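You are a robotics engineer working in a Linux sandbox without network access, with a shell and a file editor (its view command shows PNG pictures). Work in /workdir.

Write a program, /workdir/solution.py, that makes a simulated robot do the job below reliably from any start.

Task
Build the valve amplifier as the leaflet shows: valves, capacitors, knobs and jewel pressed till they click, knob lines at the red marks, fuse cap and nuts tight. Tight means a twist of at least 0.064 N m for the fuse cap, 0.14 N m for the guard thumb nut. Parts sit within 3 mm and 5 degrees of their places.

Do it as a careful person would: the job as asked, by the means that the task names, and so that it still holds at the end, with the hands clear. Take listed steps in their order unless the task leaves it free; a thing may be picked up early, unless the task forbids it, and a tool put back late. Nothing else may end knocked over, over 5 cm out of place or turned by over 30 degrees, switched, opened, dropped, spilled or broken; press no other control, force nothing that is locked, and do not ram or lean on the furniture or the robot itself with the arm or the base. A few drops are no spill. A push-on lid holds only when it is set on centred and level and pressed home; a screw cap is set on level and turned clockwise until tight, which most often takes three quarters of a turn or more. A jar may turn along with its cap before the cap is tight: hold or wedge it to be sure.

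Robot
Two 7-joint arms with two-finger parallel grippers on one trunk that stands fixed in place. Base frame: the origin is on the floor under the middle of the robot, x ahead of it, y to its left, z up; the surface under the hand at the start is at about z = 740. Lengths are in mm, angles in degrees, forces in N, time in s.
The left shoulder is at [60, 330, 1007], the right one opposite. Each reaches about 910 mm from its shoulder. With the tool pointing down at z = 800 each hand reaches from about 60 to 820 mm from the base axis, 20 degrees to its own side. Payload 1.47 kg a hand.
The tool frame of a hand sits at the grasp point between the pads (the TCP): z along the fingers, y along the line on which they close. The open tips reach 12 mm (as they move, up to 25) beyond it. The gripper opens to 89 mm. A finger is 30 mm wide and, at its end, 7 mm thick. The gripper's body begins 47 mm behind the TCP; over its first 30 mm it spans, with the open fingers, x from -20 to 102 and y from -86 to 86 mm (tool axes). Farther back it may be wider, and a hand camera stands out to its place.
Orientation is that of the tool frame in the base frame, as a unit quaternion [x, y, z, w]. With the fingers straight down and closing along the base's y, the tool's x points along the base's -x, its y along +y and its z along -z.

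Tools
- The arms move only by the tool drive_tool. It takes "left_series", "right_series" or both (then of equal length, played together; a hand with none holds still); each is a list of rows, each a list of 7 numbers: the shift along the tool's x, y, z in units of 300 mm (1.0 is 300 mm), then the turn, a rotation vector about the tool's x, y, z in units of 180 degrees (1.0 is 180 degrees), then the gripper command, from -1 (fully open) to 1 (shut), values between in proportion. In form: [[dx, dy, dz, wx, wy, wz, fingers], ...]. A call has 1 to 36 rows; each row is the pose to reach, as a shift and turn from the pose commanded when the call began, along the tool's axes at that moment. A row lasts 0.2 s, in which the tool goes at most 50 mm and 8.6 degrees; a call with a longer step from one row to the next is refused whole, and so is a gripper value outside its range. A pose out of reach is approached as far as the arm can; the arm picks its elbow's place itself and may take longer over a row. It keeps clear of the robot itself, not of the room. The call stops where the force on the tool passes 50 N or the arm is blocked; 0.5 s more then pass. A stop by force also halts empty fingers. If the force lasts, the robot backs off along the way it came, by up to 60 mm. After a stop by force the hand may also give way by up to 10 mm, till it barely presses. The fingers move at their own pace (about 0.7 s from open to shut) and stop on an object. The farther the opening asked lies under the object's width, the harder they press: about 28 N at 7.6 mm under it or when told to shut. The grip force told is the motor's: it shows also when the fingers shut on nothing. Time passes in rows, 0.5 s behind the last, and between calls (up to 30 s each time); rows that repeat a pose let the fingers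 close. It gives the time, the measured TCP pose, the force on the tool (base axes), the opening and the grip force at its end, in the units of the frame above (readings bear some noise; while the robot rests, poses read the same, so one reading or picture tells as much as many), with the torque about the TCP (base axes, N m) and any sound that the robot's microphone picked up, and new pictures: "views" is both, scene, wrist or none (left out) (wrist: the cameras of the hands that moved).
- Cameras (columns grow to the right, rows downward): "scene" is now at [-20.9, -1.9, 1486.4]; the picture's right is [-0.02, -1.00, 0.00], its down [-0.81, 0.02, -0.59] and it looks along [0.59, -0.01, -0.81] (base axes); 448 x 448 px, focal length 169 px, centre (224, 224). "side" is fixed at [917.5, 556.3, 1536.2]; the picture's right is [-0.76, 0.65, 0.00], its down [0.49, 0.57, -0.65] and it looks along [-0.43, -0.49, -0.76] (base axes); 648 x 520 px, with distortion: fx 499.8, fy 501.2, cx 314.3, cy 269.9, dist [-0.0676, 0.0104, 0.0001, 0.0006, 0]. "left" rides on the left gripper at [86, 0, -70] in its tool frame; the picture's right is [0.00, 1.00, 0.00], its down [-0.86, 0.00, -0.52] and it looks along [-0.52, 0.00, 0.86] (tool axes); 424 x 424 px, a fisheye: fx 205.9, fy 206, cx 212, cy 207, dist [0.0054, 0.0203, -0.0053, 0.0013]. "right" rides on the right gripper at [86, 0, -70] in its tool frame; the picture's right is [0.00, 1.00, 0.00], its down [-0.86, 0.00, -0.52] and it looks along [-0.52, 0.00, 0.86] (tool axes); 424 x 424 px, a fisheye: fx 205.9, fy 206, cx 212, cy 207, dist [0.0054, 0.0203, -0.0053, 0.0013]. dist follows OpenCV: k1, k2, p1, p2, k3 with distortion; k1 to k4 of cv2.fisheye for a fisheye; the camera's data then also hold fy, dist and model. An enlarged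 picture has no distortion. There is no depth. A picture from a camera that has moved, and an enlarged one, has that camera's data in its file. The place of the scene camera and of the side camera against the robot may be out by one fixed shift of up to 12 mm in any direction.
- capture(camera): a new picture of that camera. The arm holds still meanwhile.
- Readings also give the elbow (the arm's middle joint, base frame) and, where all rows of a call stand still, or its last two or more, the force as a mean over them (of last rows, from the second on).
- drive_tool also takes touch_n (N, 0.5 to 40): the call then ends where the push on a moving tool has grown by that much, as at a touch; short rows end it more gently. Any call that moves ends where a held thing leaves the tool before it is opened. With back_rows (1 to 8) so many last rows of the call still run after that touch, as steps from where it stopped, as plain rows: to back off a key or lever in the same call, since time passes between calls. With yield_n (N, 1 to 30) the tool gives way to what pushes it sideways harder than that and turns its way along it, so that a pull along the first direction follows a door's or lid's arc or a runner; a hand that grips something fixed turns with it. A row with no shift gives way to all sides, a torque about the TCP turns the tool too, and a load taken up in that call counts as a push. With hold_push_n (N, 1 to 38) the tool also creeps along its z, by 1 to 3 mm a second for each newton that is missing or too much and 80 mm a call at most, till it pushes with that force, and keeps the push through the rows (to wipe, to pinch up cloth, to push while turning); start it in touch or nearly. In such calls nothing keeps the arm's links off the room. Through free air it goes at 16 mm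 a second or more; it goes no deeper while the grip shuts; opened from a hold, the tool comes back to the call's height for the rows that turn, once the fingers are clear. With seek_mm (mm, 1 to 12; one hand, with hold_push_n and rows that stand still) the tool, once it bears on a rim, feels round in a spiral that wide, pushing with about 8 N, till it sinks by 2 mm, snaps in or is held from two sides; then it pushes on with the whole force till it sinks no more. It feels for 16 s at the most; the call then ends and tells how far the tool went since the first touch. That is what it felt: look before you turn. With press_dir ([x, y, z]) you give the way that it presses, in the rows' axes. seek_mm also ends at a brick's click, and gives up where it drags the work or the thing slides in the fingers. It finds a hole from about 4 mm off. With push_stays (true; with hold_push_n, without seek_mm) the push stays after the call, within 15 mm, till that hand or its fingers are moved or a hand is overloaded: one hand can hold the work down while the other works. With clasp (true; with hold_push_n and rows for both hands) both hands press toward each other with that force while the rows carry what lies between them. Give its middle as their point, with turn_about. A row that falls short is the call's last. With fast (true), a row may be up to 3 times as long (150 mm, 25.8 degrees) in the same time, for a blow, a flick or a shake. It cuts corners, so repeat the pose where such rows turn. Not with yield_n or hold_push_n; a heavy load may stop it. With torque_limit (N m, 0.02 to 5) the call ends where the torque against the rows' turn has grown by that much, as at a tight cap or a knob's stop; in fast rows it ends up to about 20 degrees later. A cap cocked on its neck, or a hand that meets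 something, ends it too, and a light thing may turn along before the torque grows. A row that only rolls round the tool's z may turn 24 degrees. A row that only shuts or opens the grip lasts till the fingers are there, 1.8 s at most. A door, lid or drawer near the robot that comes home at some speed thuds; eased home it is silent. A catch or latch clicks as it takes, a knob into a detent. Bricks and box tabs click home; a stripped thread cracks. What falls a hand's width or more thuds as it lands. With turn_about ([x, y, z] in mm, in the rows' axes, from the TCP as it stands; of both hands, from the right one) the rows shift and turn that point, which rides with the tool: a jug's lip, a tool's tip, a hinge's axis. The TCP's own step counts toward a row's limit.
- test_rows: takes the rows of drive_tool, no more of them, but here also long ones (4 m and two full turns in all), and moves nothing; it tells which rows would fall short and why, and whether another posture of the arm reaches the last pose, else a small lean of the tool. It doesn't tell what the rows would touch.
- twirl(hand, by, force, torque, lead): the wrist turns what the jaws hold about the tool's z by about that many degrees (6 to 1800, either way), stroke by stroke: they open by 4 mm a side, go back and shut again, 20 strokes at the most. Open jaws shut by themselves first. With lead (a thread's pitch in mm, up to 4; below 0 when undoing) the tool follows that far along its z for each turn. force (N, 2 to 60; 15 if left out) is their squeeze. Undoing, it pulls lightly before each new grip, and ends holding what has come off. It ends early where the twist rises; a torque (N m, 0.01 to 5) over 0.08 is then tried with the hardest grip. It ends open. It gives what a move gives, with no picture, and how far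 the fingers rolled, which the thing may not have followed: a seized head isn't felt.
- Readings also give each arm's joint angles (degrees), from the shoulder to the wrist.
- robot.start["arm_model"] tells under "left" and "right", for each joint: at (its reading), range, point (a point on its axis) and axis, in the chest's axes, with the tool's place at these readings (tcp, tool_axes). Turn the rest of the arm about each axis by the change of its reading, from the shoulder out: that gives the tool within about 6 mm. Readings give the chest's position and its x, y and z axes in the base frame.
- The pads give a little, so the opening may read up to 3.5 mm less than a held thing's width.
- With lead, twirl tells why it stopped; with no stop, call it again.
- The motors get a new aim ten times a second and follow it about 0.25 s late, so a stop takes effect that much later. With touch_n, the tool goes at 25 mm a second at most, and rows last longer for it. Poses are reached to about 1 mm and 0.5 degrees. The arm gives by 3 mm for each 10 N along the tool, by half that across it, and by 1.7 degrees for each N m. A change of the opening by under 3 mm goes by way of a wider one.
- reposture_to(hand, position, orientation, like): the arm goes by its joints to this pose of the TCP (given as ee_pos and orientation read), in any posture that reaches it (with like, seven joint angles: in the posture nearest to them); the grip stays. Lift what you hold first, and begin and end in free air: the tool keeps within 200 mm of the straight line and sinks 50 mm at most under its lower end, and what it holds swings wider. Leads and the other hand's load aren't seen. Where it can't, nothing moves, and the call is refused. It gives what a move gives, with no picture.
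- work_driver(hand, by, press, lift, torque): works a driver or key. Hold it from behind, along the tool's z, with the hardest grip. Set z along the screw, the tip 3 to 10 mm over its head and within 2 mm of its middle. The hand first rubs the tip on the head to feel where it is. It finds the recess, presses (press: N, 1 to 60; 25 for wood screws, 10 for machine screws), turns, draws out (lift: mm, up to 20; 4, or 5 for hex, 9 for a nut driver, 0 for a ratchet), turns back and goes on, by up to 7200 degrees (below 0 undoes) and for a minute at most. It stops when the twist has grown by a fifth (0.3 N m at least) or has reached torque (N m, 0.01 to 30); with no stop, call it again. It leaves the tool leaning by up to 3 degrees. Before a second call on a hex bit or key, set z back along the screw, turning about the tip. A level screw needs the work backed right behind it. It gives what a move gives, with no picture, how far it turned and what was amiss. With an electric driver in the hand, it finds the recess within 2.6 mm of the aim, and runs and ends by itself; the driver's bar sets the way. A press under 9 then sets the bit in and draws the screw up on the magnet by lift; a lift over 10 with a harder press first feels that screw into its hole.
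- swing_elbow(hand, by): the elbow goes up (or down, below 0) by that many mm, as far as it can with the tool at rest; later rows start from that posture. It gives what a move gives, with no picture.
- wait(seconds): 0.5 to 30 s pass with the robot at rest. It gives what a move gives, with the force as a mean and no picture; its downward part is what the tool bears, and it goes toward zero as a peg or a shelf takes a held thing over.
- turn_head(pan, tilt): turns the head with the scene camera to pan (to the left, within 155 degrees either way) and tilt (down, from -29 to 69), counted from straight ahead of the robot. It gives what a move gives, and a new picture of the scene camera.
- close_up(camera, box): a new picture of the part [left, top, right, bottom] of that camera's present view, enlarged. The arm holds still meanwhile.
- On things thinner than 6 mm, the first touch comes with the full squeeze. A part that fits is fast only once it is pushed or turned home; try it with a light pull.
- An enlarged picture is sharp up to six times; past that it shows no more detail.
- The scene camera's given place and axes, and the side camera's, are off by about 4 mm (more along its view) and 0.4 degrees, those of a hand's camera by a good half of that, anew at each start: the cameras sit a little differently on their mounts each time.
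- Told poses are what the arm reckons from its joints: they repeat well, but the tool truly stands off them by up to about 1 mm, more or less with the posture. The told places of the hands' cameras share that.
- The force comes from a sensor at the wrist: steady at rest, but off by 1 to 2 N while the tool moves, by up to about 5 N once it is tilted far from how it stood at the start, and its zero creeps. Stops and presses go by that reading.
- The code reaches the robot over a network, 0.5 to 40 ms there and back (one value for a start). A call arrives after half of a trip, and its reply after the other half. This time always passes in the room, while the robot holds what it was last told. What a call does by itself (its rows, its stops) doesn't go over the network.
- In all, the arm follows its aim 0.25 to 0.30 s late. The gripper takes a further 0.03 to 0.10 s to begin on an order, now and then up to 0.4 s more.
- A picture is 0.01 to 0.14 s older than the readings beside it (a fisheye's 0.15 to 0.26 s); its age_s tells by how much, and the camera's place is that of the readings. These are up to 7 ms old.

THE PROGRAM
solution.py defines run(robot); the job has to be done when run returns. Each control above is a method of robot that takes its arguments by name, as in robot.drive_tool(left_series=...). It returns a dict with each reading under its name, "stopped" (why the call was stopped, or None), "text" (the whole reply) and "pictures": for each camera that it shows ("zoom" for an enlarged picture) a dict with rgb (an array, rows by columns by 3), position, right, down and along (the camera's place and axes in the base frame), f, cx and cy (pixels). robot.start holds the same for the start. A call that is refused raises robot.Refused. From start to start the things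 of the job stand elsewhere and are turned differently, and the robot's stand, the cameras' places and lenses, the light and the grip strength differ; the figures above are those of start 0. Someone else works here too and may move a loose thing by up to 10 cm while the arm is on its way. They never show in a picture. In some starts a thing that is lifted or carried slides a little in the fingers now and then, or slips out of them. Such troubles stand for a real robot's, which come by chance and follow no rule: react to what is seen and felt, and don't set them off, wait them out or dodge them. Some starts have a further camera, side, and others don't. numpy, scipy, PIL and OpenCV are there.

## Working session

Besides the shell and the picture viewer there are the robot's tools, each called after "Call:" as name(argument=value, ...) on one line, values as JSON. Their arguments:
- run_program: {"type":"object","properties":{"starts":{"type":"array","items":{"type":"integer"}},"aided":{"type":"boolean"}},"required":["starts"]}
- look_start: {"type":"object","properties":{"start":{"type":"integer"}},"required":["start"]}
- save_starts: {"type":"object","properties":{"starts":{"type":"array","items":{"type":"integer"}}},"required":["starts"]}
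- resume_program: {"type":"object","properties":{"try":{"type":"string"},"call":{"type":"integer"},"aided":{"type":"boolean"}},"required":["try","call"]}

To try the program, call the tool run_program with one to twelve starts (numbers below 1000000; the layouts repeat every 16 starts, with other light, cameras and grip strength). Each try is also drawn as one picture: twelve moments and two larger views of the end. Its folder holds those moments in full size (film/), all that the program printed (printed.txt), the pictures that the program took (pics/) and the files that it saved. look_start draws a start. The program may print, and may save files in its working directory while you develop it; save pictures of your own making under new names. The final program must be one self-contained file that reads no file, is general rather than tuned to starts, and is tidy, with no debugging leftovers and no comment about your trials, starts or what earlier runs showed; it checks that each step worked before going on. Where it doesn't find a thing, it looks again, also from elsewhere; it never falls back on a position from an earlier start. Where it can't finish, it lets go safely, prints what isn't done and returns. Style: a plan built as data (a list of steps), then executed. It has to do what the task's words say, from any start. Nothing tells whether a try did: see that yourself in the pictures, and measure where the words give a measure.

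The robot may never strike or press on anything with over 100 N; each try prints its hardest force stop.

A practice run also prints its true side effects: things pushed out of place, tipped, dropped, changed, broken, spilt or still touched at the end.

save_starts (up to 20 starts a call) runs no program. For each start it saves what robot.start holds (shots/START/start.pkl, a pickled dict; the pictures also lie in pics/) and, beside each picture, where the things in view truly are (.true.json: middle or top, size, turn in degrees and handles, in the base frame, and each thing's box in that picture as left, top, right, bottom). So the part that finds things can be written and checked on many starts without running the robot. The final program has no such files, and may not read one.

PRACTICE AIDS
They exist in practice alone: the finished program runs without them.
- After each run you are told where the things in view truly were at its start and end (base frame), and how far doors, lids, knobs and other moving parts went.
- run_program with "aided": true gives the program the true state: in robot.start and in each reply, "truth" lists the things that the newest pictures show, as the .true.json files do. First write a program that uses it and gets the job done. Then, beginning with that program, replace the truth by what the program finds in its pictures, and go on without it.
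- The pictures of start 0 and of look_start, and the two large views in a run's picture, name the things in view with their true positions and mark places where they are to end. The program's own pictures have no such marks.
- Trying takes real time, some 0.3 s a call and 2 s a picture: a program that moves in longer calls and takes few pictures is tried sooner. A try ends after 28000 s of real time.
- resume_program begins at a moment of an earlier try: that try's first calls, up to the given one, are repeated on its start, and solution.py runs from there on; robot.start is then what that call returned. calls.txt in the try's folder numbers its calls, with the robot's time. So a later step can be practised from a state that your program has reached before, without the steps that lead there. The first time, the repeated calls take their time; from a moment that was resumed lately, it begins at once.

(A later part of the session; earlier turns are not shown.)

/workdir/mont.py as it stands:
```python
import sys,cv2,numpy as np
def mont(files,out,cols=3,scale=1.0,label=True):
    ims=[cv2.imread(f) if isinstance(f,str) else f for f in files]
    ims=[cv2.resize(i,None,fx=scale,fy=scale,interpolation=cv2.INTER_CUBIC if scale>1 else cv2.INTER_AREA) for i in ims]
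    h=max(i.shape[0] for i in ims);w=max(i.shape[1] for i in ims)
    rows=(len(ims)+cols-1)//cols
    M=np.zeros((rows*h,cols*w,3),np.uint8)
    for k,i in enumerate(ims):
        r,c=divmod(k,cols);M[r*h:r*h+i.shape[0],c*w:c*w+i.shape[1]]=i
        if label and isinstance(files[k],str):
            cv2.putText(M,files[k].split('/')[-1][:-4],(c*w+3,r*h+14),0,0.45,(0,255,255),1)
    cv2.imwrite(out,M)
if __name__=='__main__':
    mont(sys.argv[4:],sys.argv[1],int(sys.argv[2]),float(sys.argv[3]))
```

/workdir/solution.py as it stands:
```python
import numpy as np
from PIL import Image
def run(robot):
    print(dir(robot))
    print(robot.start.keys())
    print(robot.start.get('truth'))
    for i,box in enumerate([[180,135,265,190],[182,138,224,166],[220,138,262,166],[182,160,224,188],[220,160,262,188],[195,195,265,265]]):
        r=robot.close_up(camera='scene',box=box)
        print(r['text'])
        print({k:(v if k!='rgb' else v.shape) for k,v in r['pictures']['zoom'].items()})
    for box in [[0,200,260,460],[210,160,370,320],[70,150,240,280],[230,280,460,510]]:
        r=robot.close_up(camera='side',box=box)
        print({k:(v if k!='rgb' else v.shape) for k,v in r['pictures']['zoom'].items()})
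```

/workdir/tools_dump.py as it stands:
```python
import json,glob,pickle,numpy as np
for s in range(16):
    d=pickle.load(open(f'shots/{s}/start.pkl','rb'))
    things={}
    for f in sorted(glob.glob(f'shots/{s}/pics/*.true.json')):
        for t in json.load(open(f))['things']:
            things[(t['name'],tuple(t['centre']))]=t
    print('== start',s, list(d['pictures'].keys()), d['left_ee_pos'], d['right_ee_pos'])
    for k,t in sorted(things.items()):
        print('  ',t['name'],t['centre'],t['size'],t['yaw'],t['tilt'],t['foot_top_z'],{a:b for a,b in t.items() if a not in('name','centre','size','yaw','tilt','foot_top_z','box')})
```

View /workdir/v/a.png

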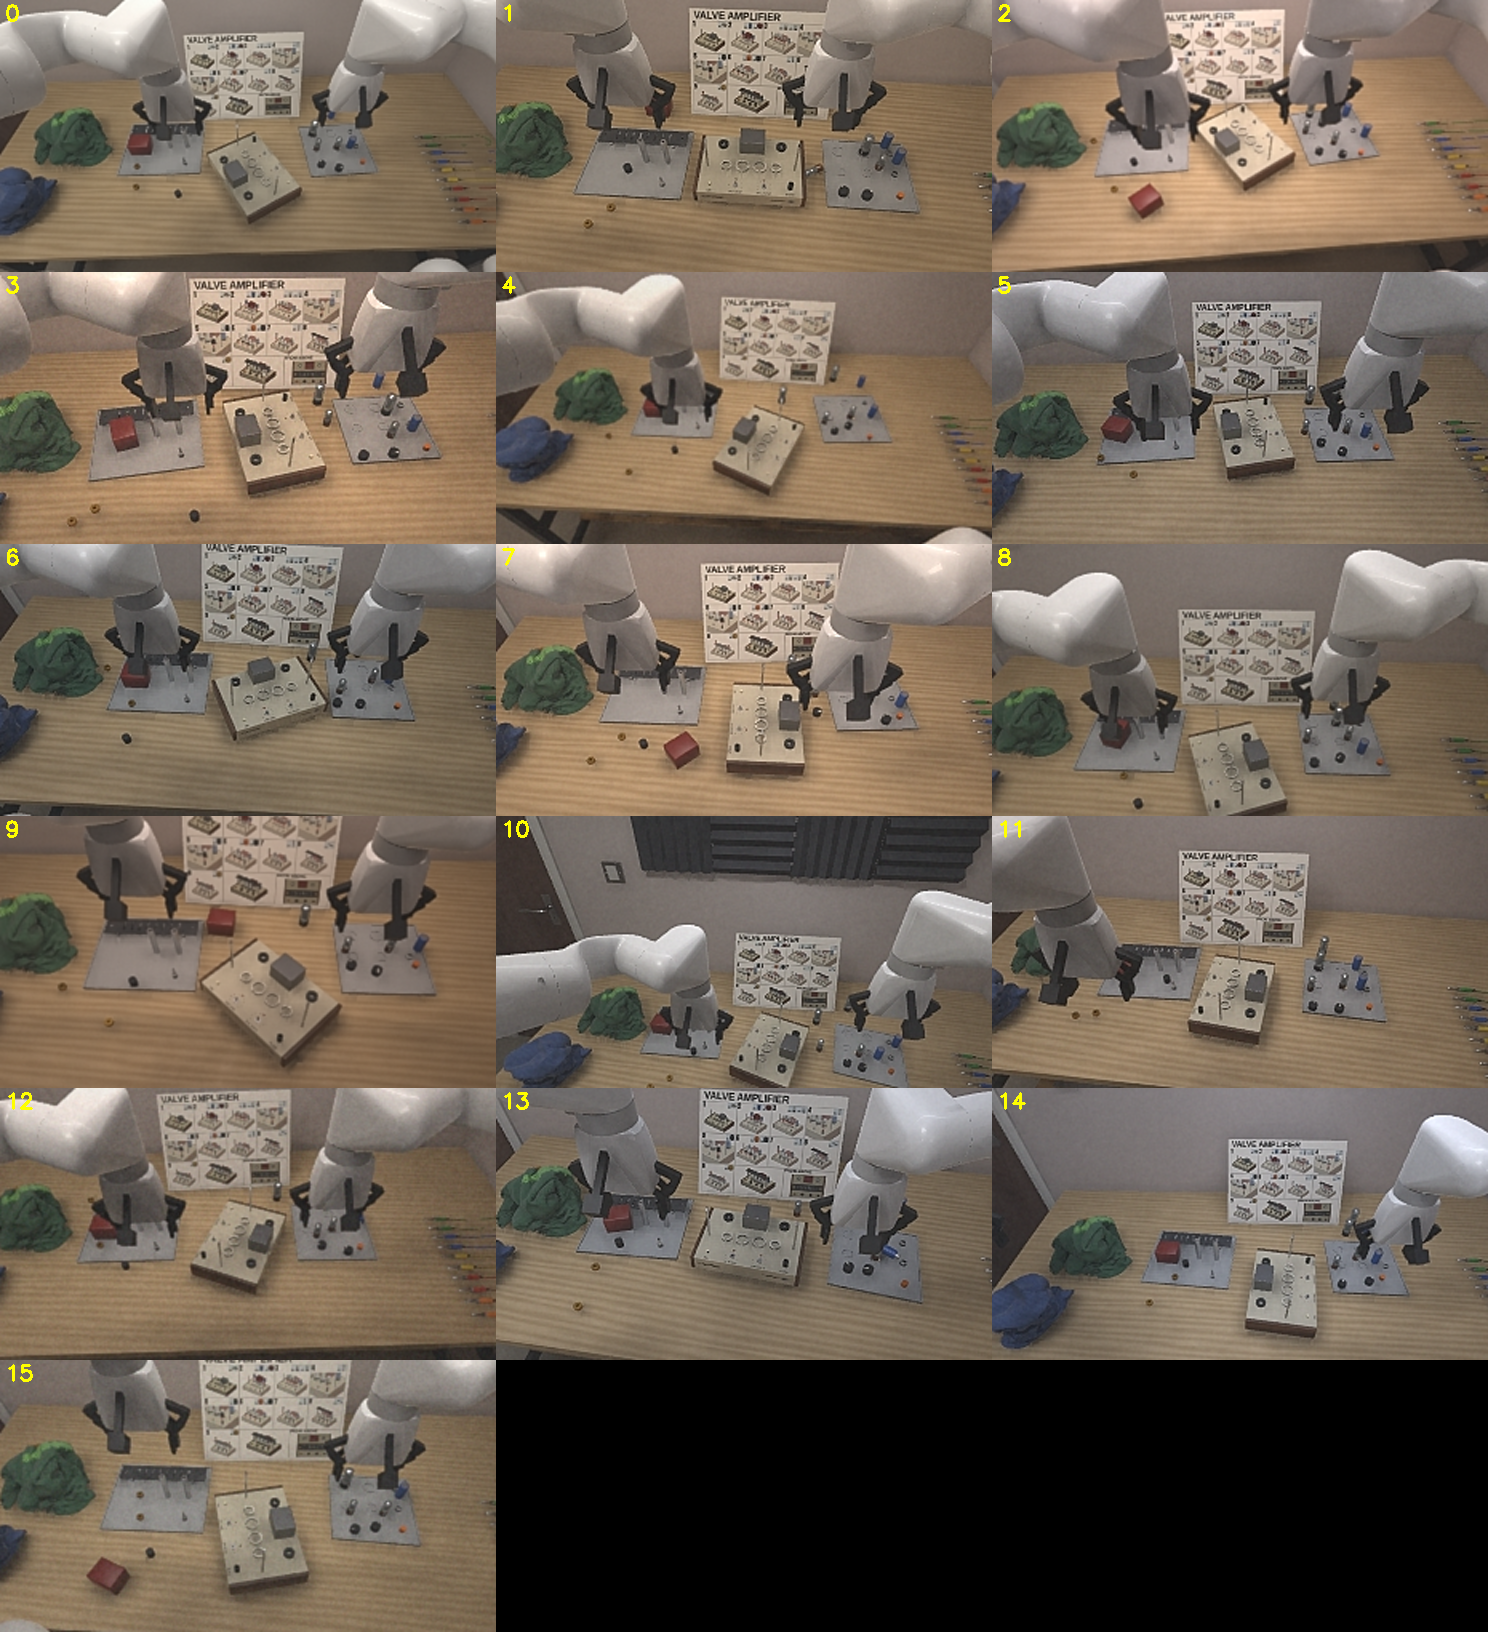

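View /workdir/v/b.png

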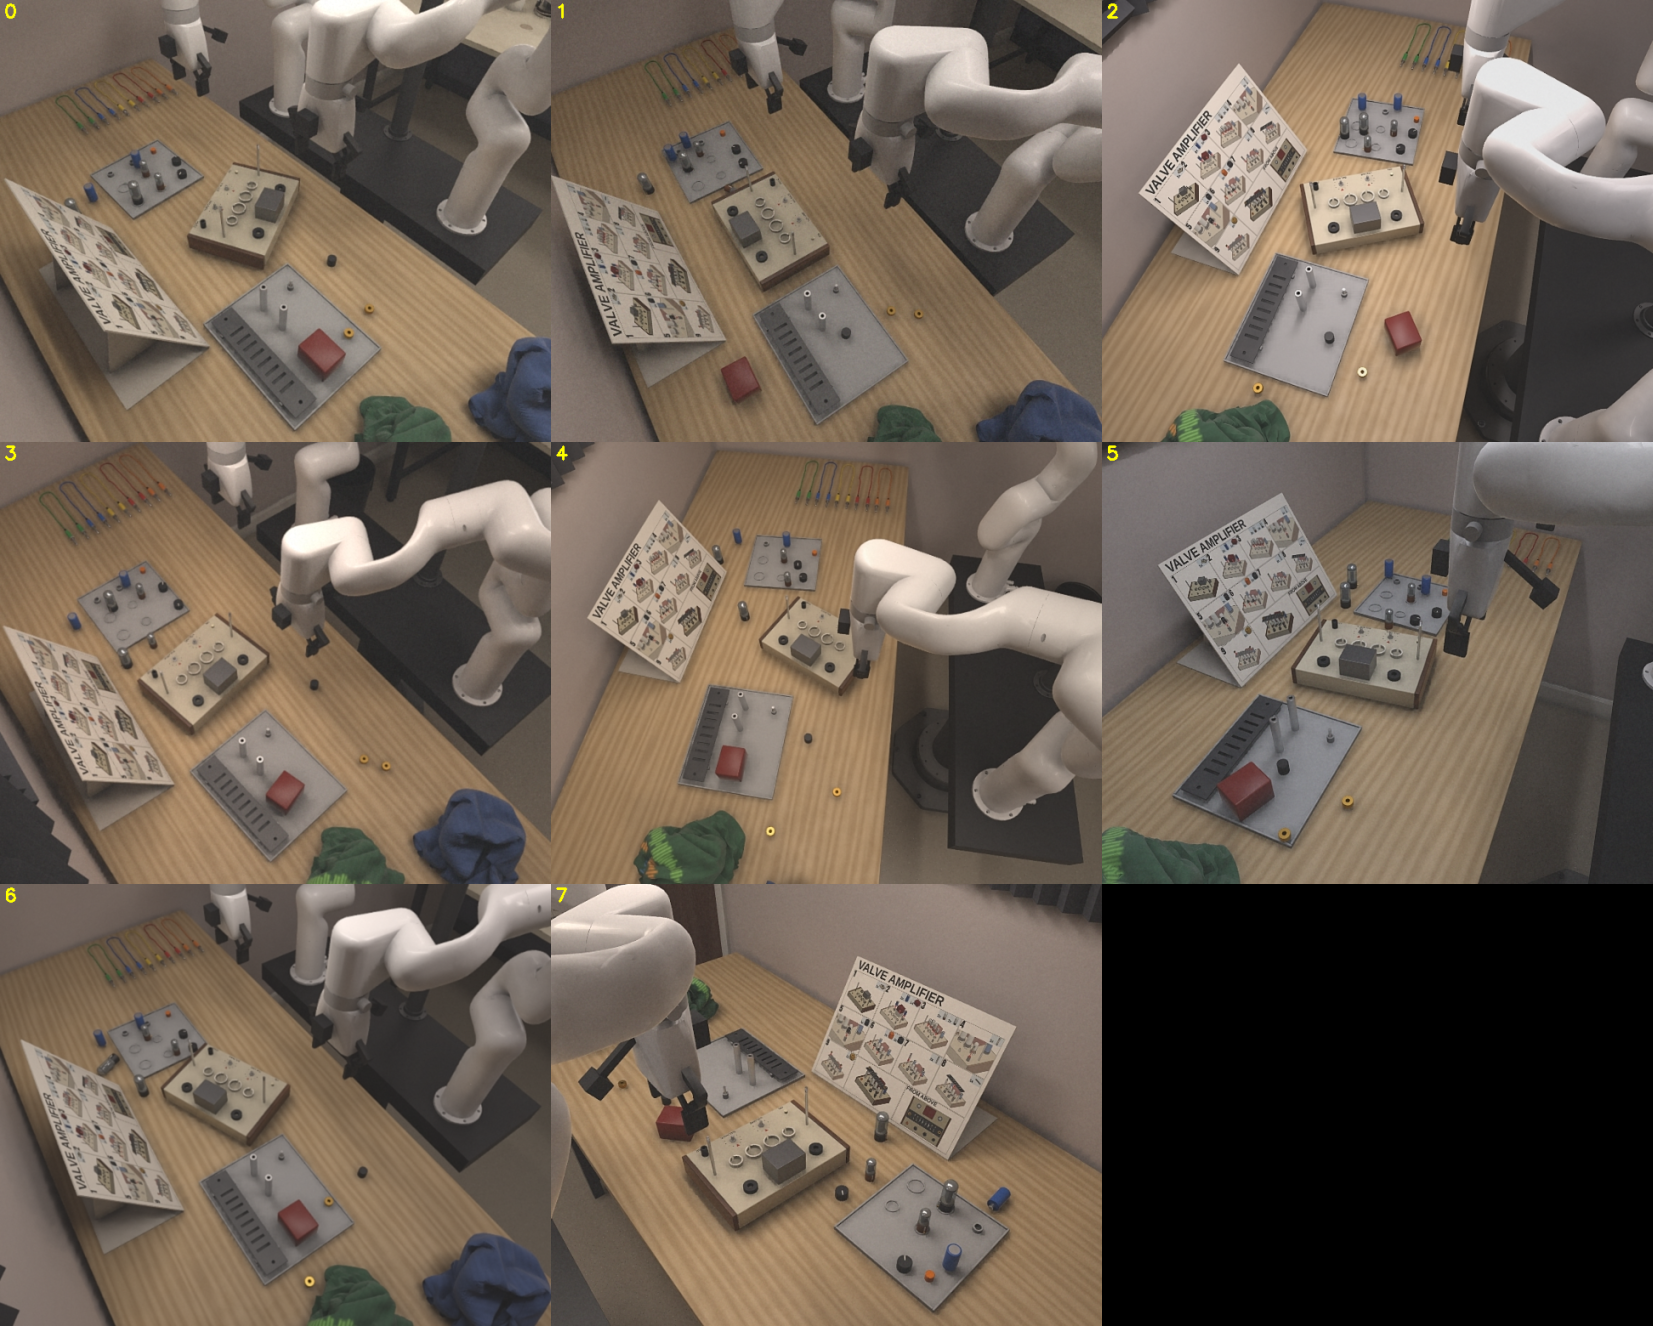

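```bash
mkdir -p /workdir/dev && cd /workdir
cat > dev/lib0.py <<'EOF'
import time, json, pickle
import numpy as np, cv2
from scipy.spatial.transform import Rotation as Rot
np.set_printoptions(precision=2, suppress=True, linewidth=200)
def unit(v):
    v=np.asarray(v,float); return v/np.linalg.norm(v)
def down(yaw, lean=0.0):
    c,s=np.cos(np.radians(yaw)),np.sin(np.radians(yaw))
    R=np.array([[c,s,0],[s,-c,0],[0,0,-1.0]])
    return R@Rot.from_euler('y',lean,degrees=True).as_matrix()
def yaw_of(R): return np.degrees(np.arctan2(R[0,1],-R[1,1]))
def g_of(w): return float(np.clip(1-2*w/89.0,-1,1))
class Arm:
    def __init__(s,robot,side):
        s.robot=robot;s.side=side;s.r=robot.start;s.g=-1.0
        s.cp,s.cR=s.p.copy(),s.R.copy()
    @property
    def p(s): return np.array(s.r[s.side+'_ee_pos'],float)
    @property
    def R(s): return Rot.from_quat(s.r[s.side+'_orientation']).as_matrix()
    @property
    def F(s): return np.array(s.r[s.side+'_contact_force'],float)
    @property
    def M(s): return np.array(s.r[s.side+'_moment'],float)
    @property
    def w(s): return s.r[s.side+'_grip_width']
    @property
    def q(s): return np.array(s.r[s.side+'_joint angles'],float)
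    def sync(s): s.cp,s.cR=s.p.copy(),s.R.copy()
    def rows(s,poses):
        return [list(s.cR.T@(p-s.cp)/300)+list(Rot.from_matrix(s.cR.T@R).as_rotvec()/np.pi)+[g] for p,R,g in poses]
    def play(s,poses,**kw):
        s.r=s.robot.drive_tool(**{s.side+'_series':[[float(x) for x in r] for r in s.rows(poses)]},**kw)
        s.g=poses[-1][2]
        if s.r['stopped'] or 'hold_push_n' in kw: s.sync()
        else: s.cp,s.cR=poses[-1][0].copy(),poses[-1][1].copy()
        return s.r
    def go(s,p=None,R=None,g=None,step=40,astep=8,hold=0,rv=None,**kw):
        p=s.cp.copy() if p is None else np.array(p,float); R=s.cR if R is None else R; g=s.g if g is None else g
        if rv is None: rv=Rot.from_matrix(R@s.cR.T).as_rotvec()
        n=int(max(1,np.ceil(np.linalg.norm(p-s.cp)/step),np.ceil(np.degrees(np.linalg.norm(rv))/astep)))
        poses=[(s.cp+(p-s.cp)*k/n,Rot.from_rotvec(rv*k/n).as_matrix()@s.cR,g) for k in range(1,n+1)]+[(p,R,g)]*hold
        m=20 if np.linalg.norm(rv)>2.8 else 36
        for i in range(0,len(poses),m):
            r=s.play(poses[i:i+m],**kw)
            if r['stopped']: break
        return r
    def goyaw(s,p,yaw,lean=0,**kw):
        # picks the way round that keeps the last joint in range
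        y0=yaw_of(s.cR); d=(yaw-y0+180)%360-180
        sg=1 if s.side=='left' else -1
        sh=np.array([60,330*sg]); az=lambda q:np.degrees(np.arctan2(q[1]-sh[1],q[0]-sh[0]))
        q7=lambda d:s.q[6]+sg*(d-(az(p)-az(s.cp)))
        d=min([d,d+360,d-360],key=lambda d:abs(q7(d)))
        if abs(d)>170:
            s.go((s.cp+p)/2,down(y0+d/2,lean),**kw)
        return s.go(p,down(yaw,lean),**kw)
    def show(s,tag=''):
        print(tag,s.side,'t',s.r['clock'],'p',s.p,'err',s.p-s.cp,'rot',np.degrees(Rot.from_matrix(s.R@s.cR.T).as_rotvec()),'F',s.F,'M',s.M,'w',s.w,'gf',s.r[s.side+'_gripper_force'],'q',s.q,'stop',s.r['stopped'],'|',s.extra())
    def extra(s):
        return ' / '.join(l for l in s.r['text'].split('\n') if not l.startswith(('left_','right_','chest','head','clock','truth')))
    def cam(s):
        R=s.R; a=np.radians(31.3)
        C=R@np.array([[0,1,0],[-np.cos(a),0,-np.sin(a)],[-np.sin(a),0,np.cos(a)]]).T
        return s.p+R@np.array([86,0,-70.]),C
    def pix(s,P):
        c,C=s.cam(); v=C.T@(np.asarray(P,float)-c); r=np.hypot(v[0],v[1]); th=np.arctan2(r,v[2])
        td=th*(1+0.0054*th**2+0.0203*th**4-0.0053*th**6+0.0013*th**8)
        return np.array([212+205.9*td*v[0]/max(r,1e-9),207+206*td*v[1]/max(r,1e-9)]),np.linalg.norm(v)
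    def zoom(s,P,half):
        u,d=s.pix(P); h=max(206*half/d,35)
        box=[int(round(x)) for x in (u[0]-h,u[1]-h,u[0]+h,u[1]+h)]
        r=s.robot.close_up(camera=s.side,box=box)
        return r
def things(r,name): return [t for t in r['truth'] if t['name']==name]
EOF
cat > dev/e1.py <<'EOF'
def run(robot):
    t0=time.time()
    L,R=Arm(robot,'left'),Arm(robot,'right')
    ch=things(robot.start,'amplifier chassis')[0]; c=np.array(ch['centre']); cy=ch['yaw']
    Rc=Rot.from_euler('z',cy,degrees=True).as_matrix()
    W=lambda x,y,z: np.array([c[0],c[1],740])+Rc@np.array([x,y,z])
    L.go([350,400,1050]);L.show()
    print(time.time()-t0)
    print(robot.test_rows(right_series=[[-1.5,0,0.7,0,0,0,-1]]))
    print(robot.test_rows(right_series=[[0,0,0.1,0,0,0.5,-1],[0,0,0.1,0,0,-0.5,-1]])['text'])
    # camera straight down over the chassis
    R.goyaw(W(0,0,50)+[-20,0,150],180,31.3);R.show()
    r=robot.capture(camera='right'); print(r['text'],{k:v for k,v in r['pictures']['right'].items() if k!='rgb'}); print(R.cam())
    print(time.time()-t0)
    for P,h in [(W(0,0,45),160),(W(-70,-45,45),60),(W(70,-45,45),60),(W(-70,45,45),60),(W(70,45,45),60),(W(0,0,45),60),(W(0,-60,45),60)]:
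        r=R.zoom(P,h); print(r['text'],{k:v for k,v in r['pictures']['zoom'].items() if k!='rgb'})
    print(time.time()-t0)
    print(r.get('truth'))
    R.goyaw(W(0,0,50)+[-20,-150,150],180,0);R.show()
    for n in ['large valve','small valve','capacitor','pointer knob']:
        t=things(robot.start,n)[0]; P=np.array(t['centre'])
        R.go([P[0],P[1],900]);R.show(n)
        R.go([P[0]-20,P[1],840]);R.show(n)
        r=R.zoom(P,40)
        R.go([P[0],P[1],900])
    print(time.time()-t0)
EOF
cat > mk.sh <<'EOF'
#!/bin/bash
cd /workdir; cat "$@" > solution.py; python3 -m py_compile solution.py
EOF
chmod +x mk.sh; ./mk.sh dev/lib0.py dev/e1.py
```

```text
(no output)
```

Call:
run_program(starts=[0], aided=true)

```text
start 0: the program ran to its end; ended at 19 s after 29 calls; force stops 0; side effects: none; picture: runs/003_start0/film.png
truly, at the start (base frame, mm): amplifier chassis middle [479.0, -28.0, 815.0], turned 29.0 degrees; guard plate middle [700.0, 285.0, 757.0], turned -90.0 degrees; transformer cover middle [612.0, 360.0, 771.0], turned -90.0 degrees; fuse middle [542.0, 200.0, 762.0], turned -90.0 degrees; spacer sleeve middle [620.0, 260.0, 788.0], turned -90.0 degrees; spacer sleeve middle [620.0, 200.0, 788.0], turned -90.0 degrees; fuse cap middle [420.0, 210.0, 751.0], turned 145.0 degrees; guard thumb nut middle [530.0, 361.0, 753.0], turned -24.0 degrees; guard thumb nut middle [452.0, 350.0, 747.0], turned -78.0 degrees; large valve middle [662.0, -260.0, 782.0], turned -62.0 degrees; small valve middle [589.0, -262.0, 773.0], turned -107.0 degrees; capacitor middle [593.0, -379.0, 773.0], turned 74.0 degrees; pointer knob middle [519.0, -266.0, 755.0], turned -57.0 degrees; large valve middle [812.0, -312.0, 776.0], turned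 -162.0 degrees; small valve middle [594.0, -336.0, 773.0], turned -32.0 degrees; capacitor middle [750.0, -347.0, 767.0], turned 61.0 degrees
truly, at the end (base frame, mm): amplifier chassis middle [479.0, -28.0, 815.0], turned 29.0 degrees; guard plate middle [700.0, 285.0, 757.0], turned -90.0 degrees; transformer cover middle [612.0, 360.0, 771.0], turned -90.0 degrees; fuse middle [542.0, 200.0, 762.0], turned -90.0 degrees; spacer sleeve middle [620.0, 260.0, 788.0], turned -90.0 degrees; spacer sleeve middle [620.0, 200.0, 788.0], turned -90.0 degrees; fuse cap middle [420.0, 210.0, 751.0], turned 145.0 degrees; guard thumb nut middle [530.0, 361.0, 753.0], turned -24.0 degrees; guard thumb nut middle [452.0, 350.0, 747.0], turned -78.0 degrees; large valve middle [662.0, -260.0, 782.0], turned -62.0 degrees; small valve middle [589.0, -262.0, 773.0], turned -107.0 degrees; capacitor middle [593.0, -379.0, 773.0], turned 74.0 degrees; pointer knob middle [519.0, -266.0, 755.0], turned -57.0 degrees; large valve middle [812.0, -312.0, 776.0], turned -162.0 degrees; small valve middle [594.0, -336.0, 773.0], turned -32.0 degrees; capacitor middle [750.0, -347.0, 767.0], turned 61.0 degrees
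.0, 795.0]}]
 right t 6.2 p [ 458.9 -177.9  940.6] err [-0.1  0.1  0.6] rot [-0.23 -0.11  0.  ] F [ 0.4 -0.9  0.1] M [0.11 0.05 0.  ] w 88.8 gf 0.2 q [ 104.   -30.3  -74.4  126.8  -32.4   66.  -133.6] stop None | right joints allow a turn about the tool's z of: [330.0, -60.0]
large valve right t 8.0 p [ 662.4 -260.2  900. ] err [ 0.4 -0.2  0. ] rot [-0.23  0.23  0.  ] F [ 0.1 -0.2  0.2] M [0.04 0.01 0.  ] w 88.8 gf 0.1 q [ 143.2  -48.3 -116.1   84.8  -44.1   74.8 -148.7] stop None | right joints allow a turn about the tool's z of: [340.0, -30.0]
large valve right t 9.0 p [ 641.9 -260.6  839.8] err [-0.1 -0.6 -0.2] rot [-0.34  0.    0.  ] F [ 0.4  0.2 -0.3] M [-0.03  0.05  0.  ] w 88.8 gf 0.0 q [ 140.6  -48.8 -118.7   94.8  -46.8   65.6 -145.4] stop None | right joints allow a turn about the tool's z of: [340.0, -30.0]
small valve right t 10.9 p [ 589.1 -262.2  900. ] err [ 0.1 -0.2  0. ] rot [-0.23 -0.23  0.  ] F [0.1 0.2 0.1] M [-0.02  0.03  0.  ] w 88.8 gf 0.1 q [ 128.   -37.5 -108.1  106.1  -39.5   66.2 -146.2] stop None | right joints allow a turn about the tool's z of: [340.0, -40.0]
small valve right t 11.9 p [ 568.6 -262.   839.5] err [-0.4  0.  -0.5] rot [0.   0.11 0.  ] F [ 0.  -0.2 -0.2] M [ 0.04  0.01 -0.01] w 88.8 gf 0.1 q [ 127.3  -40.3 -111.1  113.8  -44.9   58.7 -142.1] stop None | right joints allow a turn about the tool's z of: [340.0, -40.0]
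capacitor right t 14.0 p [ 592.5 -379.2  900. ] err [-0.5 -0.2  0. ] rot [0.23 0.   0.11] F [-0.2  0.   0.2] M [ 0.01 -0.02  0.  ] w 88.8 gf 0.1 q [ 115.1  -39.1 -107.2  105.4  -40.5   67.3 -158.4] stop None | right joints allow a turn about the tool's z of: [360.0, -20.0]
capacitor right t 15.0 p [ 572.8 -379.5  839.9] err [-0.2 -0.5 -0.1] rot [0.   0.11 0.  ] F [-0.2 -0.1  0.2] M [ 0.03 -0.02  0.  ] w 88.8 gf 0.0 q [ 114.5  -40.4 -111.4  113.4  -44.9   58.8 -155.4] stop None | right joints allow a turn about the tool's z of: [360.0, -30.0]
pointer knob right t 17.5 p [ 518.9 -267.3  899.7] err [-0.1 -1.3 -0.3] rot [-0.11  0.   -0.11] F [ 0.4 -0.2 -0.1] M [0.01 0.07 0.  ] w 88.8 gf 0.1 q [ 108.4  -29.5  -93.3  122.8  -34.6   60.4 -146.5] stop None | right joints allow a turn about the tool's z of: [340.0, -40.0]
pointer knob right t 18.4 p [ 498.6 -266.   839.9] err [-0.4  0.  -0.1] rot [0.11 0.11 0.  ] F [0.4 0.1 0.2] M [-0.01  0.07  0.01] w 88.8 gf 0.0 q [ 111.4  -31.1 -100.   130.1  -40.3   51.7 -142.5] stop None | right joints allow a turn about the tool's z of: [340.0, -40.0]
18.361570119857788
```

```bash
cd /workdir; D=$(ls -d runs/* | tail -1); cut -c1-700 $D/printed.txt; ls $D/pics | grep png
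```

```text
 left t 2.8 p [ 350.8  399.  1050.4] err [ 0.8 -1.   0.4] rot [-0.   -0.    0.11] F [-0.2  0.   0. ] M [ 0.   -0.03 -0.01] w 88.8 gf 0.0 q [  35.5  -45.5  -33.3  133.6  -23.2   87.  -167.8] stop None | left joints allow a turn about the tool's z of: [70.0, -360.0]
1.1691603660583496
{'stopped': None, 'text': 'right hand would fall short: row 1 (row 1: joint 1 at its end (1 is at the shoulder); short by 156.0 mm and 0.0 degrees; no clear posture reaches the last pose from here)', 'right hand would fall short': 'row 1 (row 1: joint 1 at its end (1 is at the shoulder); short by 156.0 mm and 0.0 degrees; no clear posture reaches the last pose from here)', 'truth': [{'name': 'amplifier chassis', 'centre': [479.0, -28.0, 815.0], 'size': [280.0, 190.0, 150.0], 'yaw': 29.0, 'tilt': 0, 'foot_top_z': [740.0, 890.0]}, {'name': 'guard plate', 'centre': [700.0, 285.0, 757.0], 'size': [254.0, 54.0, 4.0], 'yaw': -90.0, 'tilt': 0, 'foot_top_z': [755.0, 759.0]}, {'name': 'transformer co
right hand would fall short: row 2 (row 2: the arm would meet the robot's body; short by 0.0 mm and 20.0 degrees; another posture of the arm reaches the last pose)
 right t 4.6 p [459.6 -27.9 939.1] err [ 0.6  0.1 -0.9] rot [-0.2   0.02 -0.3 ] F [ 0.6 -0.1 -0.1] M [ 0.02  0.09 -0.02] w 88.8 gf 0.1 q [ 166.2  -50.5 -111.5   80.   -21.5   98.8 -125.2] stop None | right joints allow a turn about the tool's z of: [310.0, -70.0]
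taken {'position': array([ 422.7,  -26.5, 1043.3]), 'right': array([ 0.01,  1.  , -0.  ]), 'down': array([ 1.  , -0.01, -0.  ]), 'along': array([-0., -0., -1.]), 'f': 205.9, 'cx': 212.0, 'cy': 207.0, 'fy': 206.0, 'dist': array([ 0.01,  0.02, -0.01,  0.  ]), 'model': 'fisheye', 'age_s': 0.254}
(array([ 422.53,  -27.34, 1043.61]), array([[ 0.01,  1.  , -0.  ],
       [ 1.  , -0.01, -0.  ],
       [-0.  , -0.  , -1.  ]]))
3.78617787361145
1.12 times; it has an f, cx and cy of its own {'position': array([ 422.5,  -26.5, 1043.2]), 'right': array([ 0.,  1., -0.]), 'down': array([ 1.  , -0.01, -0.  ]), 'along': array([-0., -0., -1.]), 'f': 230.6, 'cx': 210.6, 'cy': 121.8, 'age_s': 0.241}
4.11 times; it has an f, cx and cy of its own {'position': array([ 422.5,  -26.5, 1043.1]), 'right': array([ 0.,  1., -0.]), 'down': array([ 1., -0., -0.]), 'along': array([-0., -0., -1.]), 'f': 845.3, 'cx': 469.1, 'cy': 148.3, 'age_s': 0.251}
3.75 times; it has an f, cx and cy of its own {'position': array([ 422.2,  -26.5, 1042.9]), 'right': array([ 0.,  1., -0.]), 'down': array([ 1., -0., -0.]), 'along': array([-0., -0., -1.]), 'f': 772.2, 'cx': 226.1, 'cy': -231.4, 'age_s': 0.247}
4.20 times; it has an f, cx and cy of its own {'position': array([ 421.9,  -26.5, 1042.9]), 'right': array([ 0.,  1., -0.]), 'down': array([ 1., -0., -0.]), 'along': array([-0., -0., -1.]), 'f': 864.4, 'cx': 191.0, 'cy': 307.1, 'age_s': 0.234}
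3.79 times; it has an f, cx and cy of its own {'position': array([ 421.8,  -26.5, 1042.9]), 'right': array([ 0.,  1., -0.]), 'down': array([ 1., -0., -0.]), 'along': array([-0., -0., -1.]), 'f': 781.0, 'cx': -39.7, 'cy': -107.0, 'age_s': 0.244}
4.19 times; it has an f, cx and cy of its own {'position': array([ 421.8,  -26.5, 1043. ]), 'right': array([ 0.,  1., -0.]), 'down': array([ 1., -0., -0.]), 'along': array([-0., -0., -1.]), 'f': 863.3, 'cx': 209.4, 'cy': 8.6, 'age_s': 0.231}
3.93 times; it has an f, cx and cy of its own {'position': array([ 421.7,  -26.5, 1043. ]), 'right': array([ 0.,  1., -0.]), 'down': array([ 1., -0., -0.]), 'along': array([-0., -0., -1.]), 'f': 808.5, 'cx': 394.7, 'cy': -82.9, 'age_s': 0.241}
7.988759994506836
[{'name': 'amplifier chassis', 'centre': [479.0, -28.0, 815.0], 'size': [280.0, 190.0, 150.0], 'yaw': 29.0, 'tilt': 0, 'foot_top_z': [740.0, 890.0]}, {'name': 'guard plate', 'centre': [700.0, 285.0, 757.0], 'size': [254.0, 54.0, 4.0], 'yaw': -90.0, 'tilt': 0, 'foot_top_z': [755.0, 759.0]}, {'name': 'transformer cover', 'centre': [612.0, 360.0, 771.0], 'size': [72.0, 58.0, 50.0], 'yaw': -90.0, 'tilt': 0, 'foot_top_z': [746.0, 796.0]}, {'name': 'fuse', 'centre': [542.0, 200.0, 762.0], 'size': [6.0, 6.0, 32.0], 'yaw': -90.0, 'tilt': 0, 'foot_top_z': [746.0, 778.0]}, {'name': 'spacer sleeve', 'centre': [620.0, 260.0, 788.0], 'size': [16.0, 16.0, 85.0], 'yaw': -90.0, 'tilt': 0, 'foot_top_z': [746
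 right t 6.2 p [ 458.9 -177.9  940.6] err [-0.1  0.1  0.6] rot [-0.23 -0.11  0.  ] F [ 0.4 -0.9  0.1] M [0.11 0.05 0.  ] w 88.8 gf 0.2 q [ 104.   -30.3  -74.4  126.8  -32.4   66.  -133.6] stop None | right joints allow a turn about the tool's z of: [330.0, -60.0]
large valve right t 8.0 p [ 662.4 -260.2  900. ] err [ 0.4 -0.2  0. ] rot [-0.23  0.23  0.  ] F [ 0.1 -0.2  0.2] M [0.04 0.01 0.  ] w 88.8 gf 0.1 q [ 143.2  -48.3 -116.1   84.8  -44.1   74.8 -148.7] stop None | right joints allow a turn about the tool's z of: [340.0, -30.0]
large valve right t 9.0 p [ 641.9 -260.6  839.8] err [-0.1 -0.6 -0.2] rot [-0.34  0.    0.  ] F [ 0.4  0.2 -0.3] M [-0.03  0.05  0.  ] w 88.8 gf 0.0 q [ 140.6  -48.8 -118.7   94.8  -46.8   65.6 -145.4] stop None | right joints allow a turn about the tool's z of: [340.0, -30.0]
small valve right t 10.9 p [ 589.1 -262.2  900. ] err [ 0.1 -0.2  0. ] rot [-0.23 -0.23  0.  ] F [0.1 0.2 0.1] M [-0.02  0.03  0.  ] w 88.8 gf 0.1 q [ 128.   -37.5 -108.1  106.1  -39.5   66.2 -146.2] stop None | right joints allow a turn about the tool's z of: [340.0, -40.0]
small valve right t 11.9 p [ 568.6 -262.   839.5] err [-0.4  0.  -0.5] rot [0.   0.11 0.  ] F [ 0.  -0.2 -0.2] M [ 0.04  0.01 -0.01] w 88.8 gf 0.1 q [ 127.3  -40.3 -111.1  113.8  -44.9   58.7 -142.1] stop None | right joints allow a turn about the tool's z of: [340.0, -40.0]
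capacitor right t 14.0 p [ 592.5 -379.2  900. ] err [-0.5 -0.2  0. ] rot [0.23 0.   0.11] F [-0.2  0.   0.2] M [ 0.01 -0.02  0.  ] w 88.8 gf 0.1 q [ 115.1  -39.1 -107.2  105.4  -40.5   67.3 -158.4] stop None | right joints allow a turn about the tool's z of: [360.0, -20.0]
capacitor right t 15.0 p [ 572.8 -379.5  839.9] err [-0.2 -0.5 -0.1] rot [0.   0.11 0.  ] F [-0.2 -0.1  0.2] M [ 0.03 -0.02  0.  ] w 88.8 gf 0.0 q [ 114.5  -40.4 -111.4  113.4  -44.9   58.8 -155.4] stop None | right joints allow a turn about the tool's z of: [360.0, -30.0]
pointer knob right t 17.5 p [ 518.9 -267.3  899.7] err [-0.1 -1.3 -0.3] rot [-0.11  0.   -0.11] F [ 0.4 -0.2 -0.1] M [0.01 0.07 0.  ] w 88.8 gf 0.1 q [ 108.4  -29.5  -93.3  122.8  -34.6   60.4 -146.5] stop None | right joints allow a turn about the tool's z of: [340.0, -40.0]
pointer knob right t 18.4 p [ 498.6 -266.   839.9] err [-0.4  0.  -0.1] rot [0.11 0.11 0.  ] F [0.4 0.1 0.2] M [-0.01  0.07  0.01] w 88.8 gf 0.0 q [ 111.4  -31.1 -100.   130.1  -40.3   51.7 -142.5] stop None | right joints allow a turn about the tool's z of: [340.0, -40.0]
18.361570119857788
000_left.png
000_right.png
000_scene.png
000_side.png
005_right.png
006_zoom.png
007_zoom.png
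008_zoom.png
009_zoom.png
010_zoom.png
011_zoom.png
012_zoom.png
017_zoom.png
022_zoom.png
026_zoom.png
031_zoom.png
```

```bash
cd /workdir; P=runs/003_start0/pics; python3 mont.py v/a.png 4 1 $P/005_right.png $P/00[6789]_zoom.png $P/01[0127]_zoom.png $P/02[26]_zoom.png $P/031_zoom.png; cat $P/007_zoom.json
```

```text
{"position": [422.5, -26.5, 1043.1], "right": [0.0048, 1.0, -0.0046], "down": [1.0, -0.0048, -0.0022], "along": [-0.0022, -0.0046, -1.0], "f": 845.3, "cx": 469.1, "cy": 148.3, "age_s": 0.251}
```

View /workdir/v/a.png

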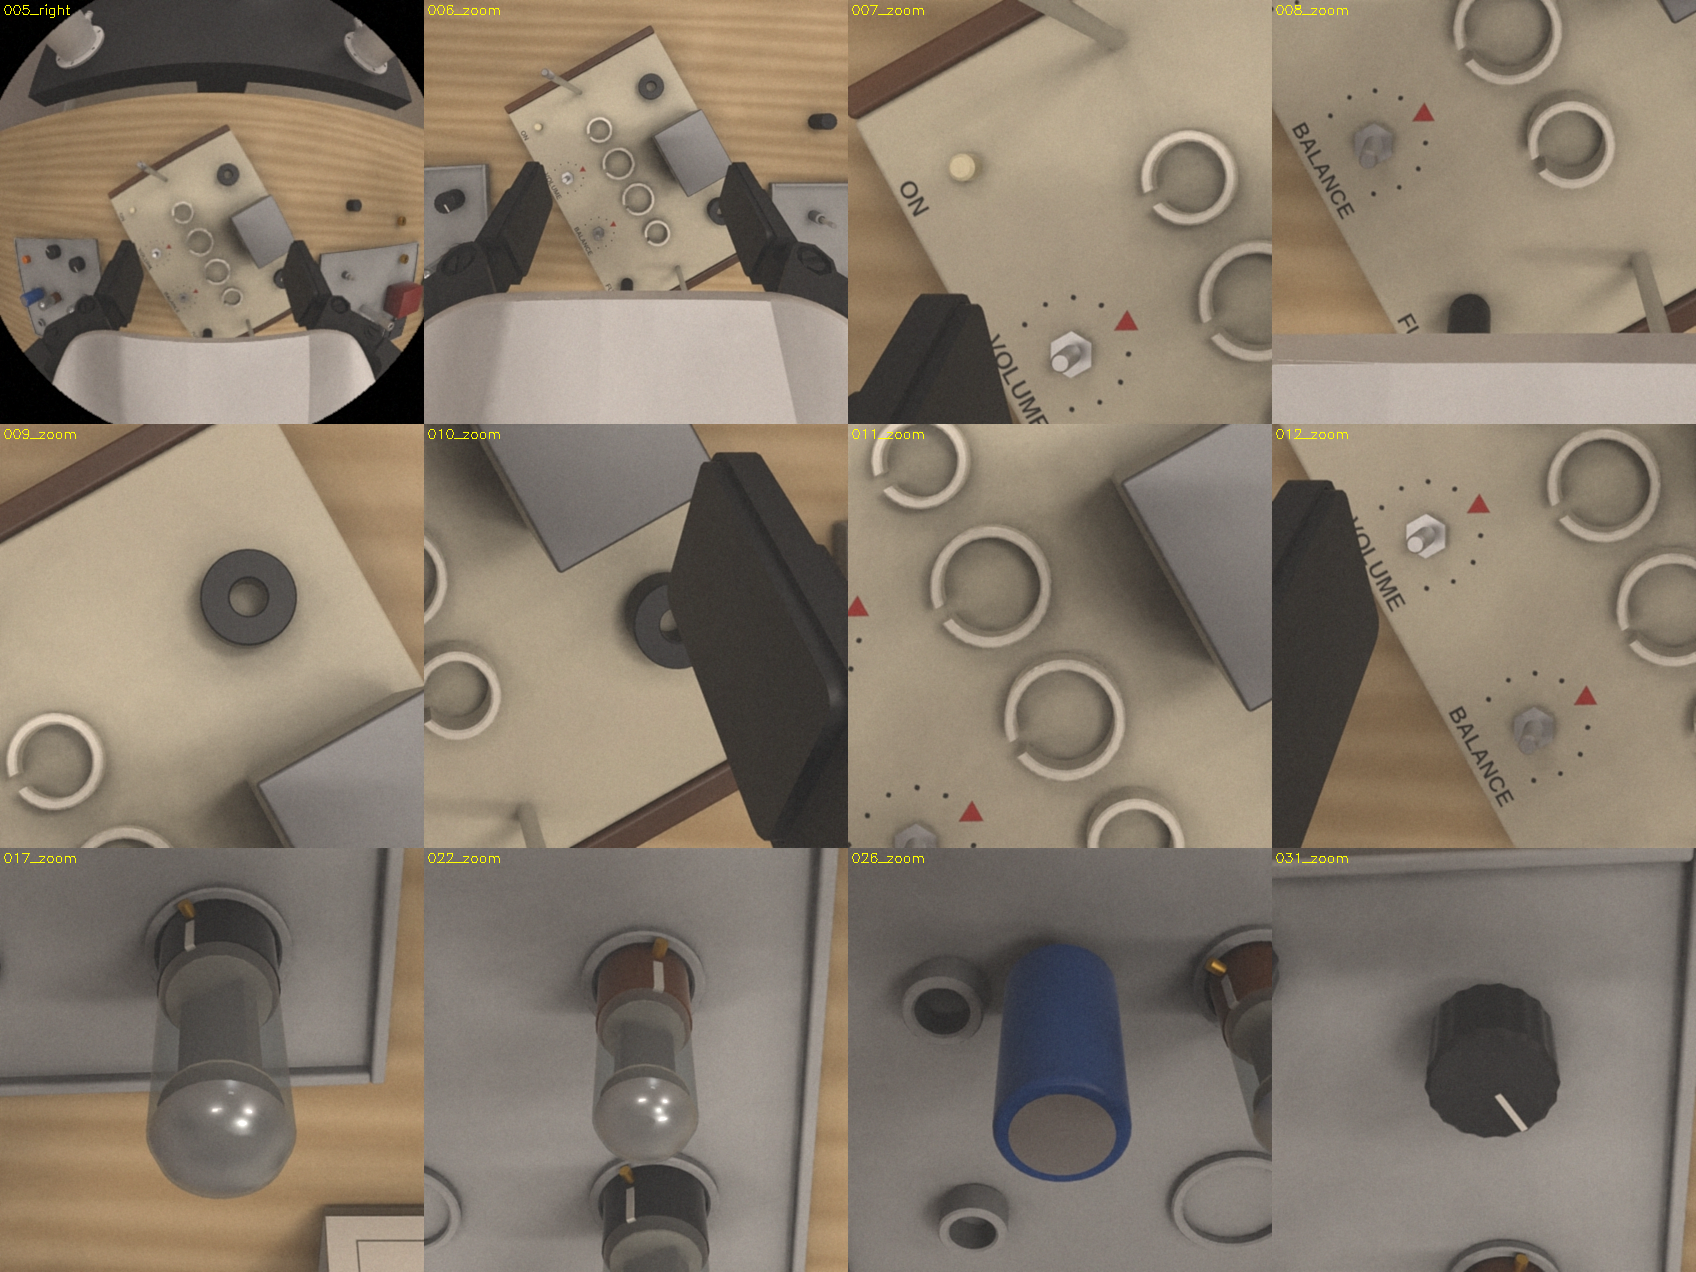

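```bash
cd /workdir; cat >> dev/lib0.py <<'EOF'
_log=[]
def print(*a):
    with open('log.txt','a') as f: f.write(' '.join(str(x) for x in a)+'\n')
SH=[]
def keep(r,arm,tag):
    pic=dict(list(r['pictures'].values())[0]); pic['tag']=tag; pic['side']=arm.side; pic['p']=arm.p; pic['R']=arm.R; pic['w']=arm.w; pic['q']=arm.q
    SH.append(pic); return pic
def dump(): pickle.dump(SH,open('shots.pkl','wb'))
def lookpose(P,yaw,dist,lean=0,off=0):
    """TCP pose that puts P on the camera axis at dist"""
    R=down(yaw,lean); a=np.radians(31.3+off)
    return np.asarray(P,float)-R@(np.array([86,0,-70.])+dist*np.array([-np.sin(a),0,np.cos(a)])),R
def settle(arm,t=1.0): arm.r=arm.robot.wait(seconds=t)
EOF
cat > dev/e2.py <<'EOF'
def run(robot):
    L,R=Arm(robot,'left'),Arm(robot,'right')
    ch=things(robot.start,'amplifier chassis')[0]; c=np.array(ch['centre']); cy=ch['yaw']
    Rc=Rot.from_euler('z',cy,degrees=True).as_matrix()
    W=lambda x,y,z: np.array([c[0],c[1],740])+Rc@np.array([x,y,z])
    L.go([350,400,1050])
    def chassis(A,yaws):
        for yaw,lean,d in yaws:
            p,_=lookpose(W(0,0,45),yaw,d,lean,-8)
            A.goyaw(p,yaw,lean);settle(A);A.show()
            for P,h in [(W(0,0,45),140),(W(-70,-45,45),60),(W(70,-45,45),60),(W(-70,45,45),60),(W(70,45,45),60)]:
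                try: keep(A.zoom(P,h),A,'chassis')
                except robot.Refused as e: print(e)
    chassis(R,[(180,0,290),(120,0,290),(60,0,290),(0,0,290),(-60,0,290),(60,0,290),(120,25,290)])
    R.goyaw([450,-350,1000],180)
    for n,P in [('jewel',[525,-393,750])]:
        p,_=lookpose(P,180,200);R.goyaw(p,180);settle(R);keep(R.zoom(P,40),R,n)
    R.goyaw([400,-400,1000],180)
    chassis(L,[(180,0,290),(240,0,290),(300,0,290),(0,0,290),(60,0,290),(300,0,290),(240,25,290)])
    L.goyaw([450,300,1000],180)
    for n,h,d in [('fuse',25,190),('fuse cap',25,190),('guard thumb nut',25,190),('transformer cover',60,230),('spacer sleeve',60,220),('guard plate',140,260)]:
        P=np.array(things(robot.start,n)[0]['centre'])
        for yaw in (180,240):
            p,_=lookpose(P,yaw,d);L.goyaw(p,yaw);settle(L);keep(L.zoom(P,h),L,n)
            if n=='guard plate':
                keep(L.zoom(P+[0,90,0],50),L,n);keep(L.zoom(P-[0,90,0],50),L,n)
            L.go(L.cp+[0,0,60])
    dump()
EOF
./mk.sh dev/lib0.py dev/e2.py
```

```text
(no output)
```

Call:
run_program(starts=[0], aided=true)

```text
start 0: the program ran to its end; ended at 171 s after 165 calls; force stops 0; side effects: none; picture: runs/004_start0/film.png
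truly, at the start (base frame, mm): amplifier chassis middle [479.0, -28.0, 815.0], turned 29.0 degrees; guard plate middle [700.0, 285.0, 757.0], turned -90.0 degrees; transformer cover middle [612.0, 360.0, 771.0], turned -90.0 degrees; fuse middle [542.0, 200.0, 762.0], turned -90.0 degrees; spacer sleeve middle [620.0, 260.0, 788.0], turned -90.0 degrees; spacer sleeve middle [620.0, 200.0, 788.0], turned -90.0 degrees; fuse cap middle [420.0, 210.0, 751.0], turned 145.0 degrees; guard thumb nut middle [530.0, 361.0, 753.0], turned -24.0 degrees; guard thumb nut middle [452.0, 350.0, 747.0], turned -78.0 degrees; large valve middle [662.0, -260.0, 782.0], turned -62.0 degrees; small valve middle [589.0, -262.0, 773.0], turned -107.0 degrees; capacitor middle [593.0, -379.0, 773.0], turned 74.0 degrees; pointer knob middle [519.0, -266.0, 755.0], turned -57.0 degrees; large valve middle [812.0, -312.0, 776.0], turned -162.0 degrees; small valve middle [594.0, -336.0, 773.0], turned -32.0 degrees; capacitor middle [750.0, -347.0, 767.0], turned 61.0 degrees
truly, at the end (base frame, mm): amplifier chassis middle [479.0, -28.0, 815.0], turned 29.0 degrees; guard plate middle [700.0, 285.0, 757.0], turned -90.0 degrees; transformer cover middle [612.0, 360.0, 771.0], turned -90.0 degrees; fuse middle [542.0, 200.0, 762.0], turned -90.0 degrees; spacer sleeve middle [620.0, 260.0, 788.0], turned -90.0 degrees; spacer sleeve middle [620.0, 200.0, 788.0], turned -90.0 degrees; fuse cap middle [420.0, 210.0, 751.0], turned 145.0 degrees; guard thumb nut middle [530.0, 361.0, 753.0], turned -24.0 degrees; guard thumb nut middle [452.0, 350.0, 747.0], turned -78.0 degrees; large valve middle [662.0, -260.0, 782.0], turned -62.0 degrees; small valve middle [589.0, -262.0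, 773.0], turned -107.0 degrees; capacitor middle [593.0, -379.0, 773.0], turned 74.0 degrees; pointer knob middle [519.0, -266.0, 755.0], turned -57.0 degrees; large valve middle [812.0, -312.0, 776.0], turned -162.0 degrees; small valve middle [594.0, -336.0, 773.0], turned -32.0 degrees; capacitor middle [750.0, -347.0, 767.0], turned 61.0 degrees
```

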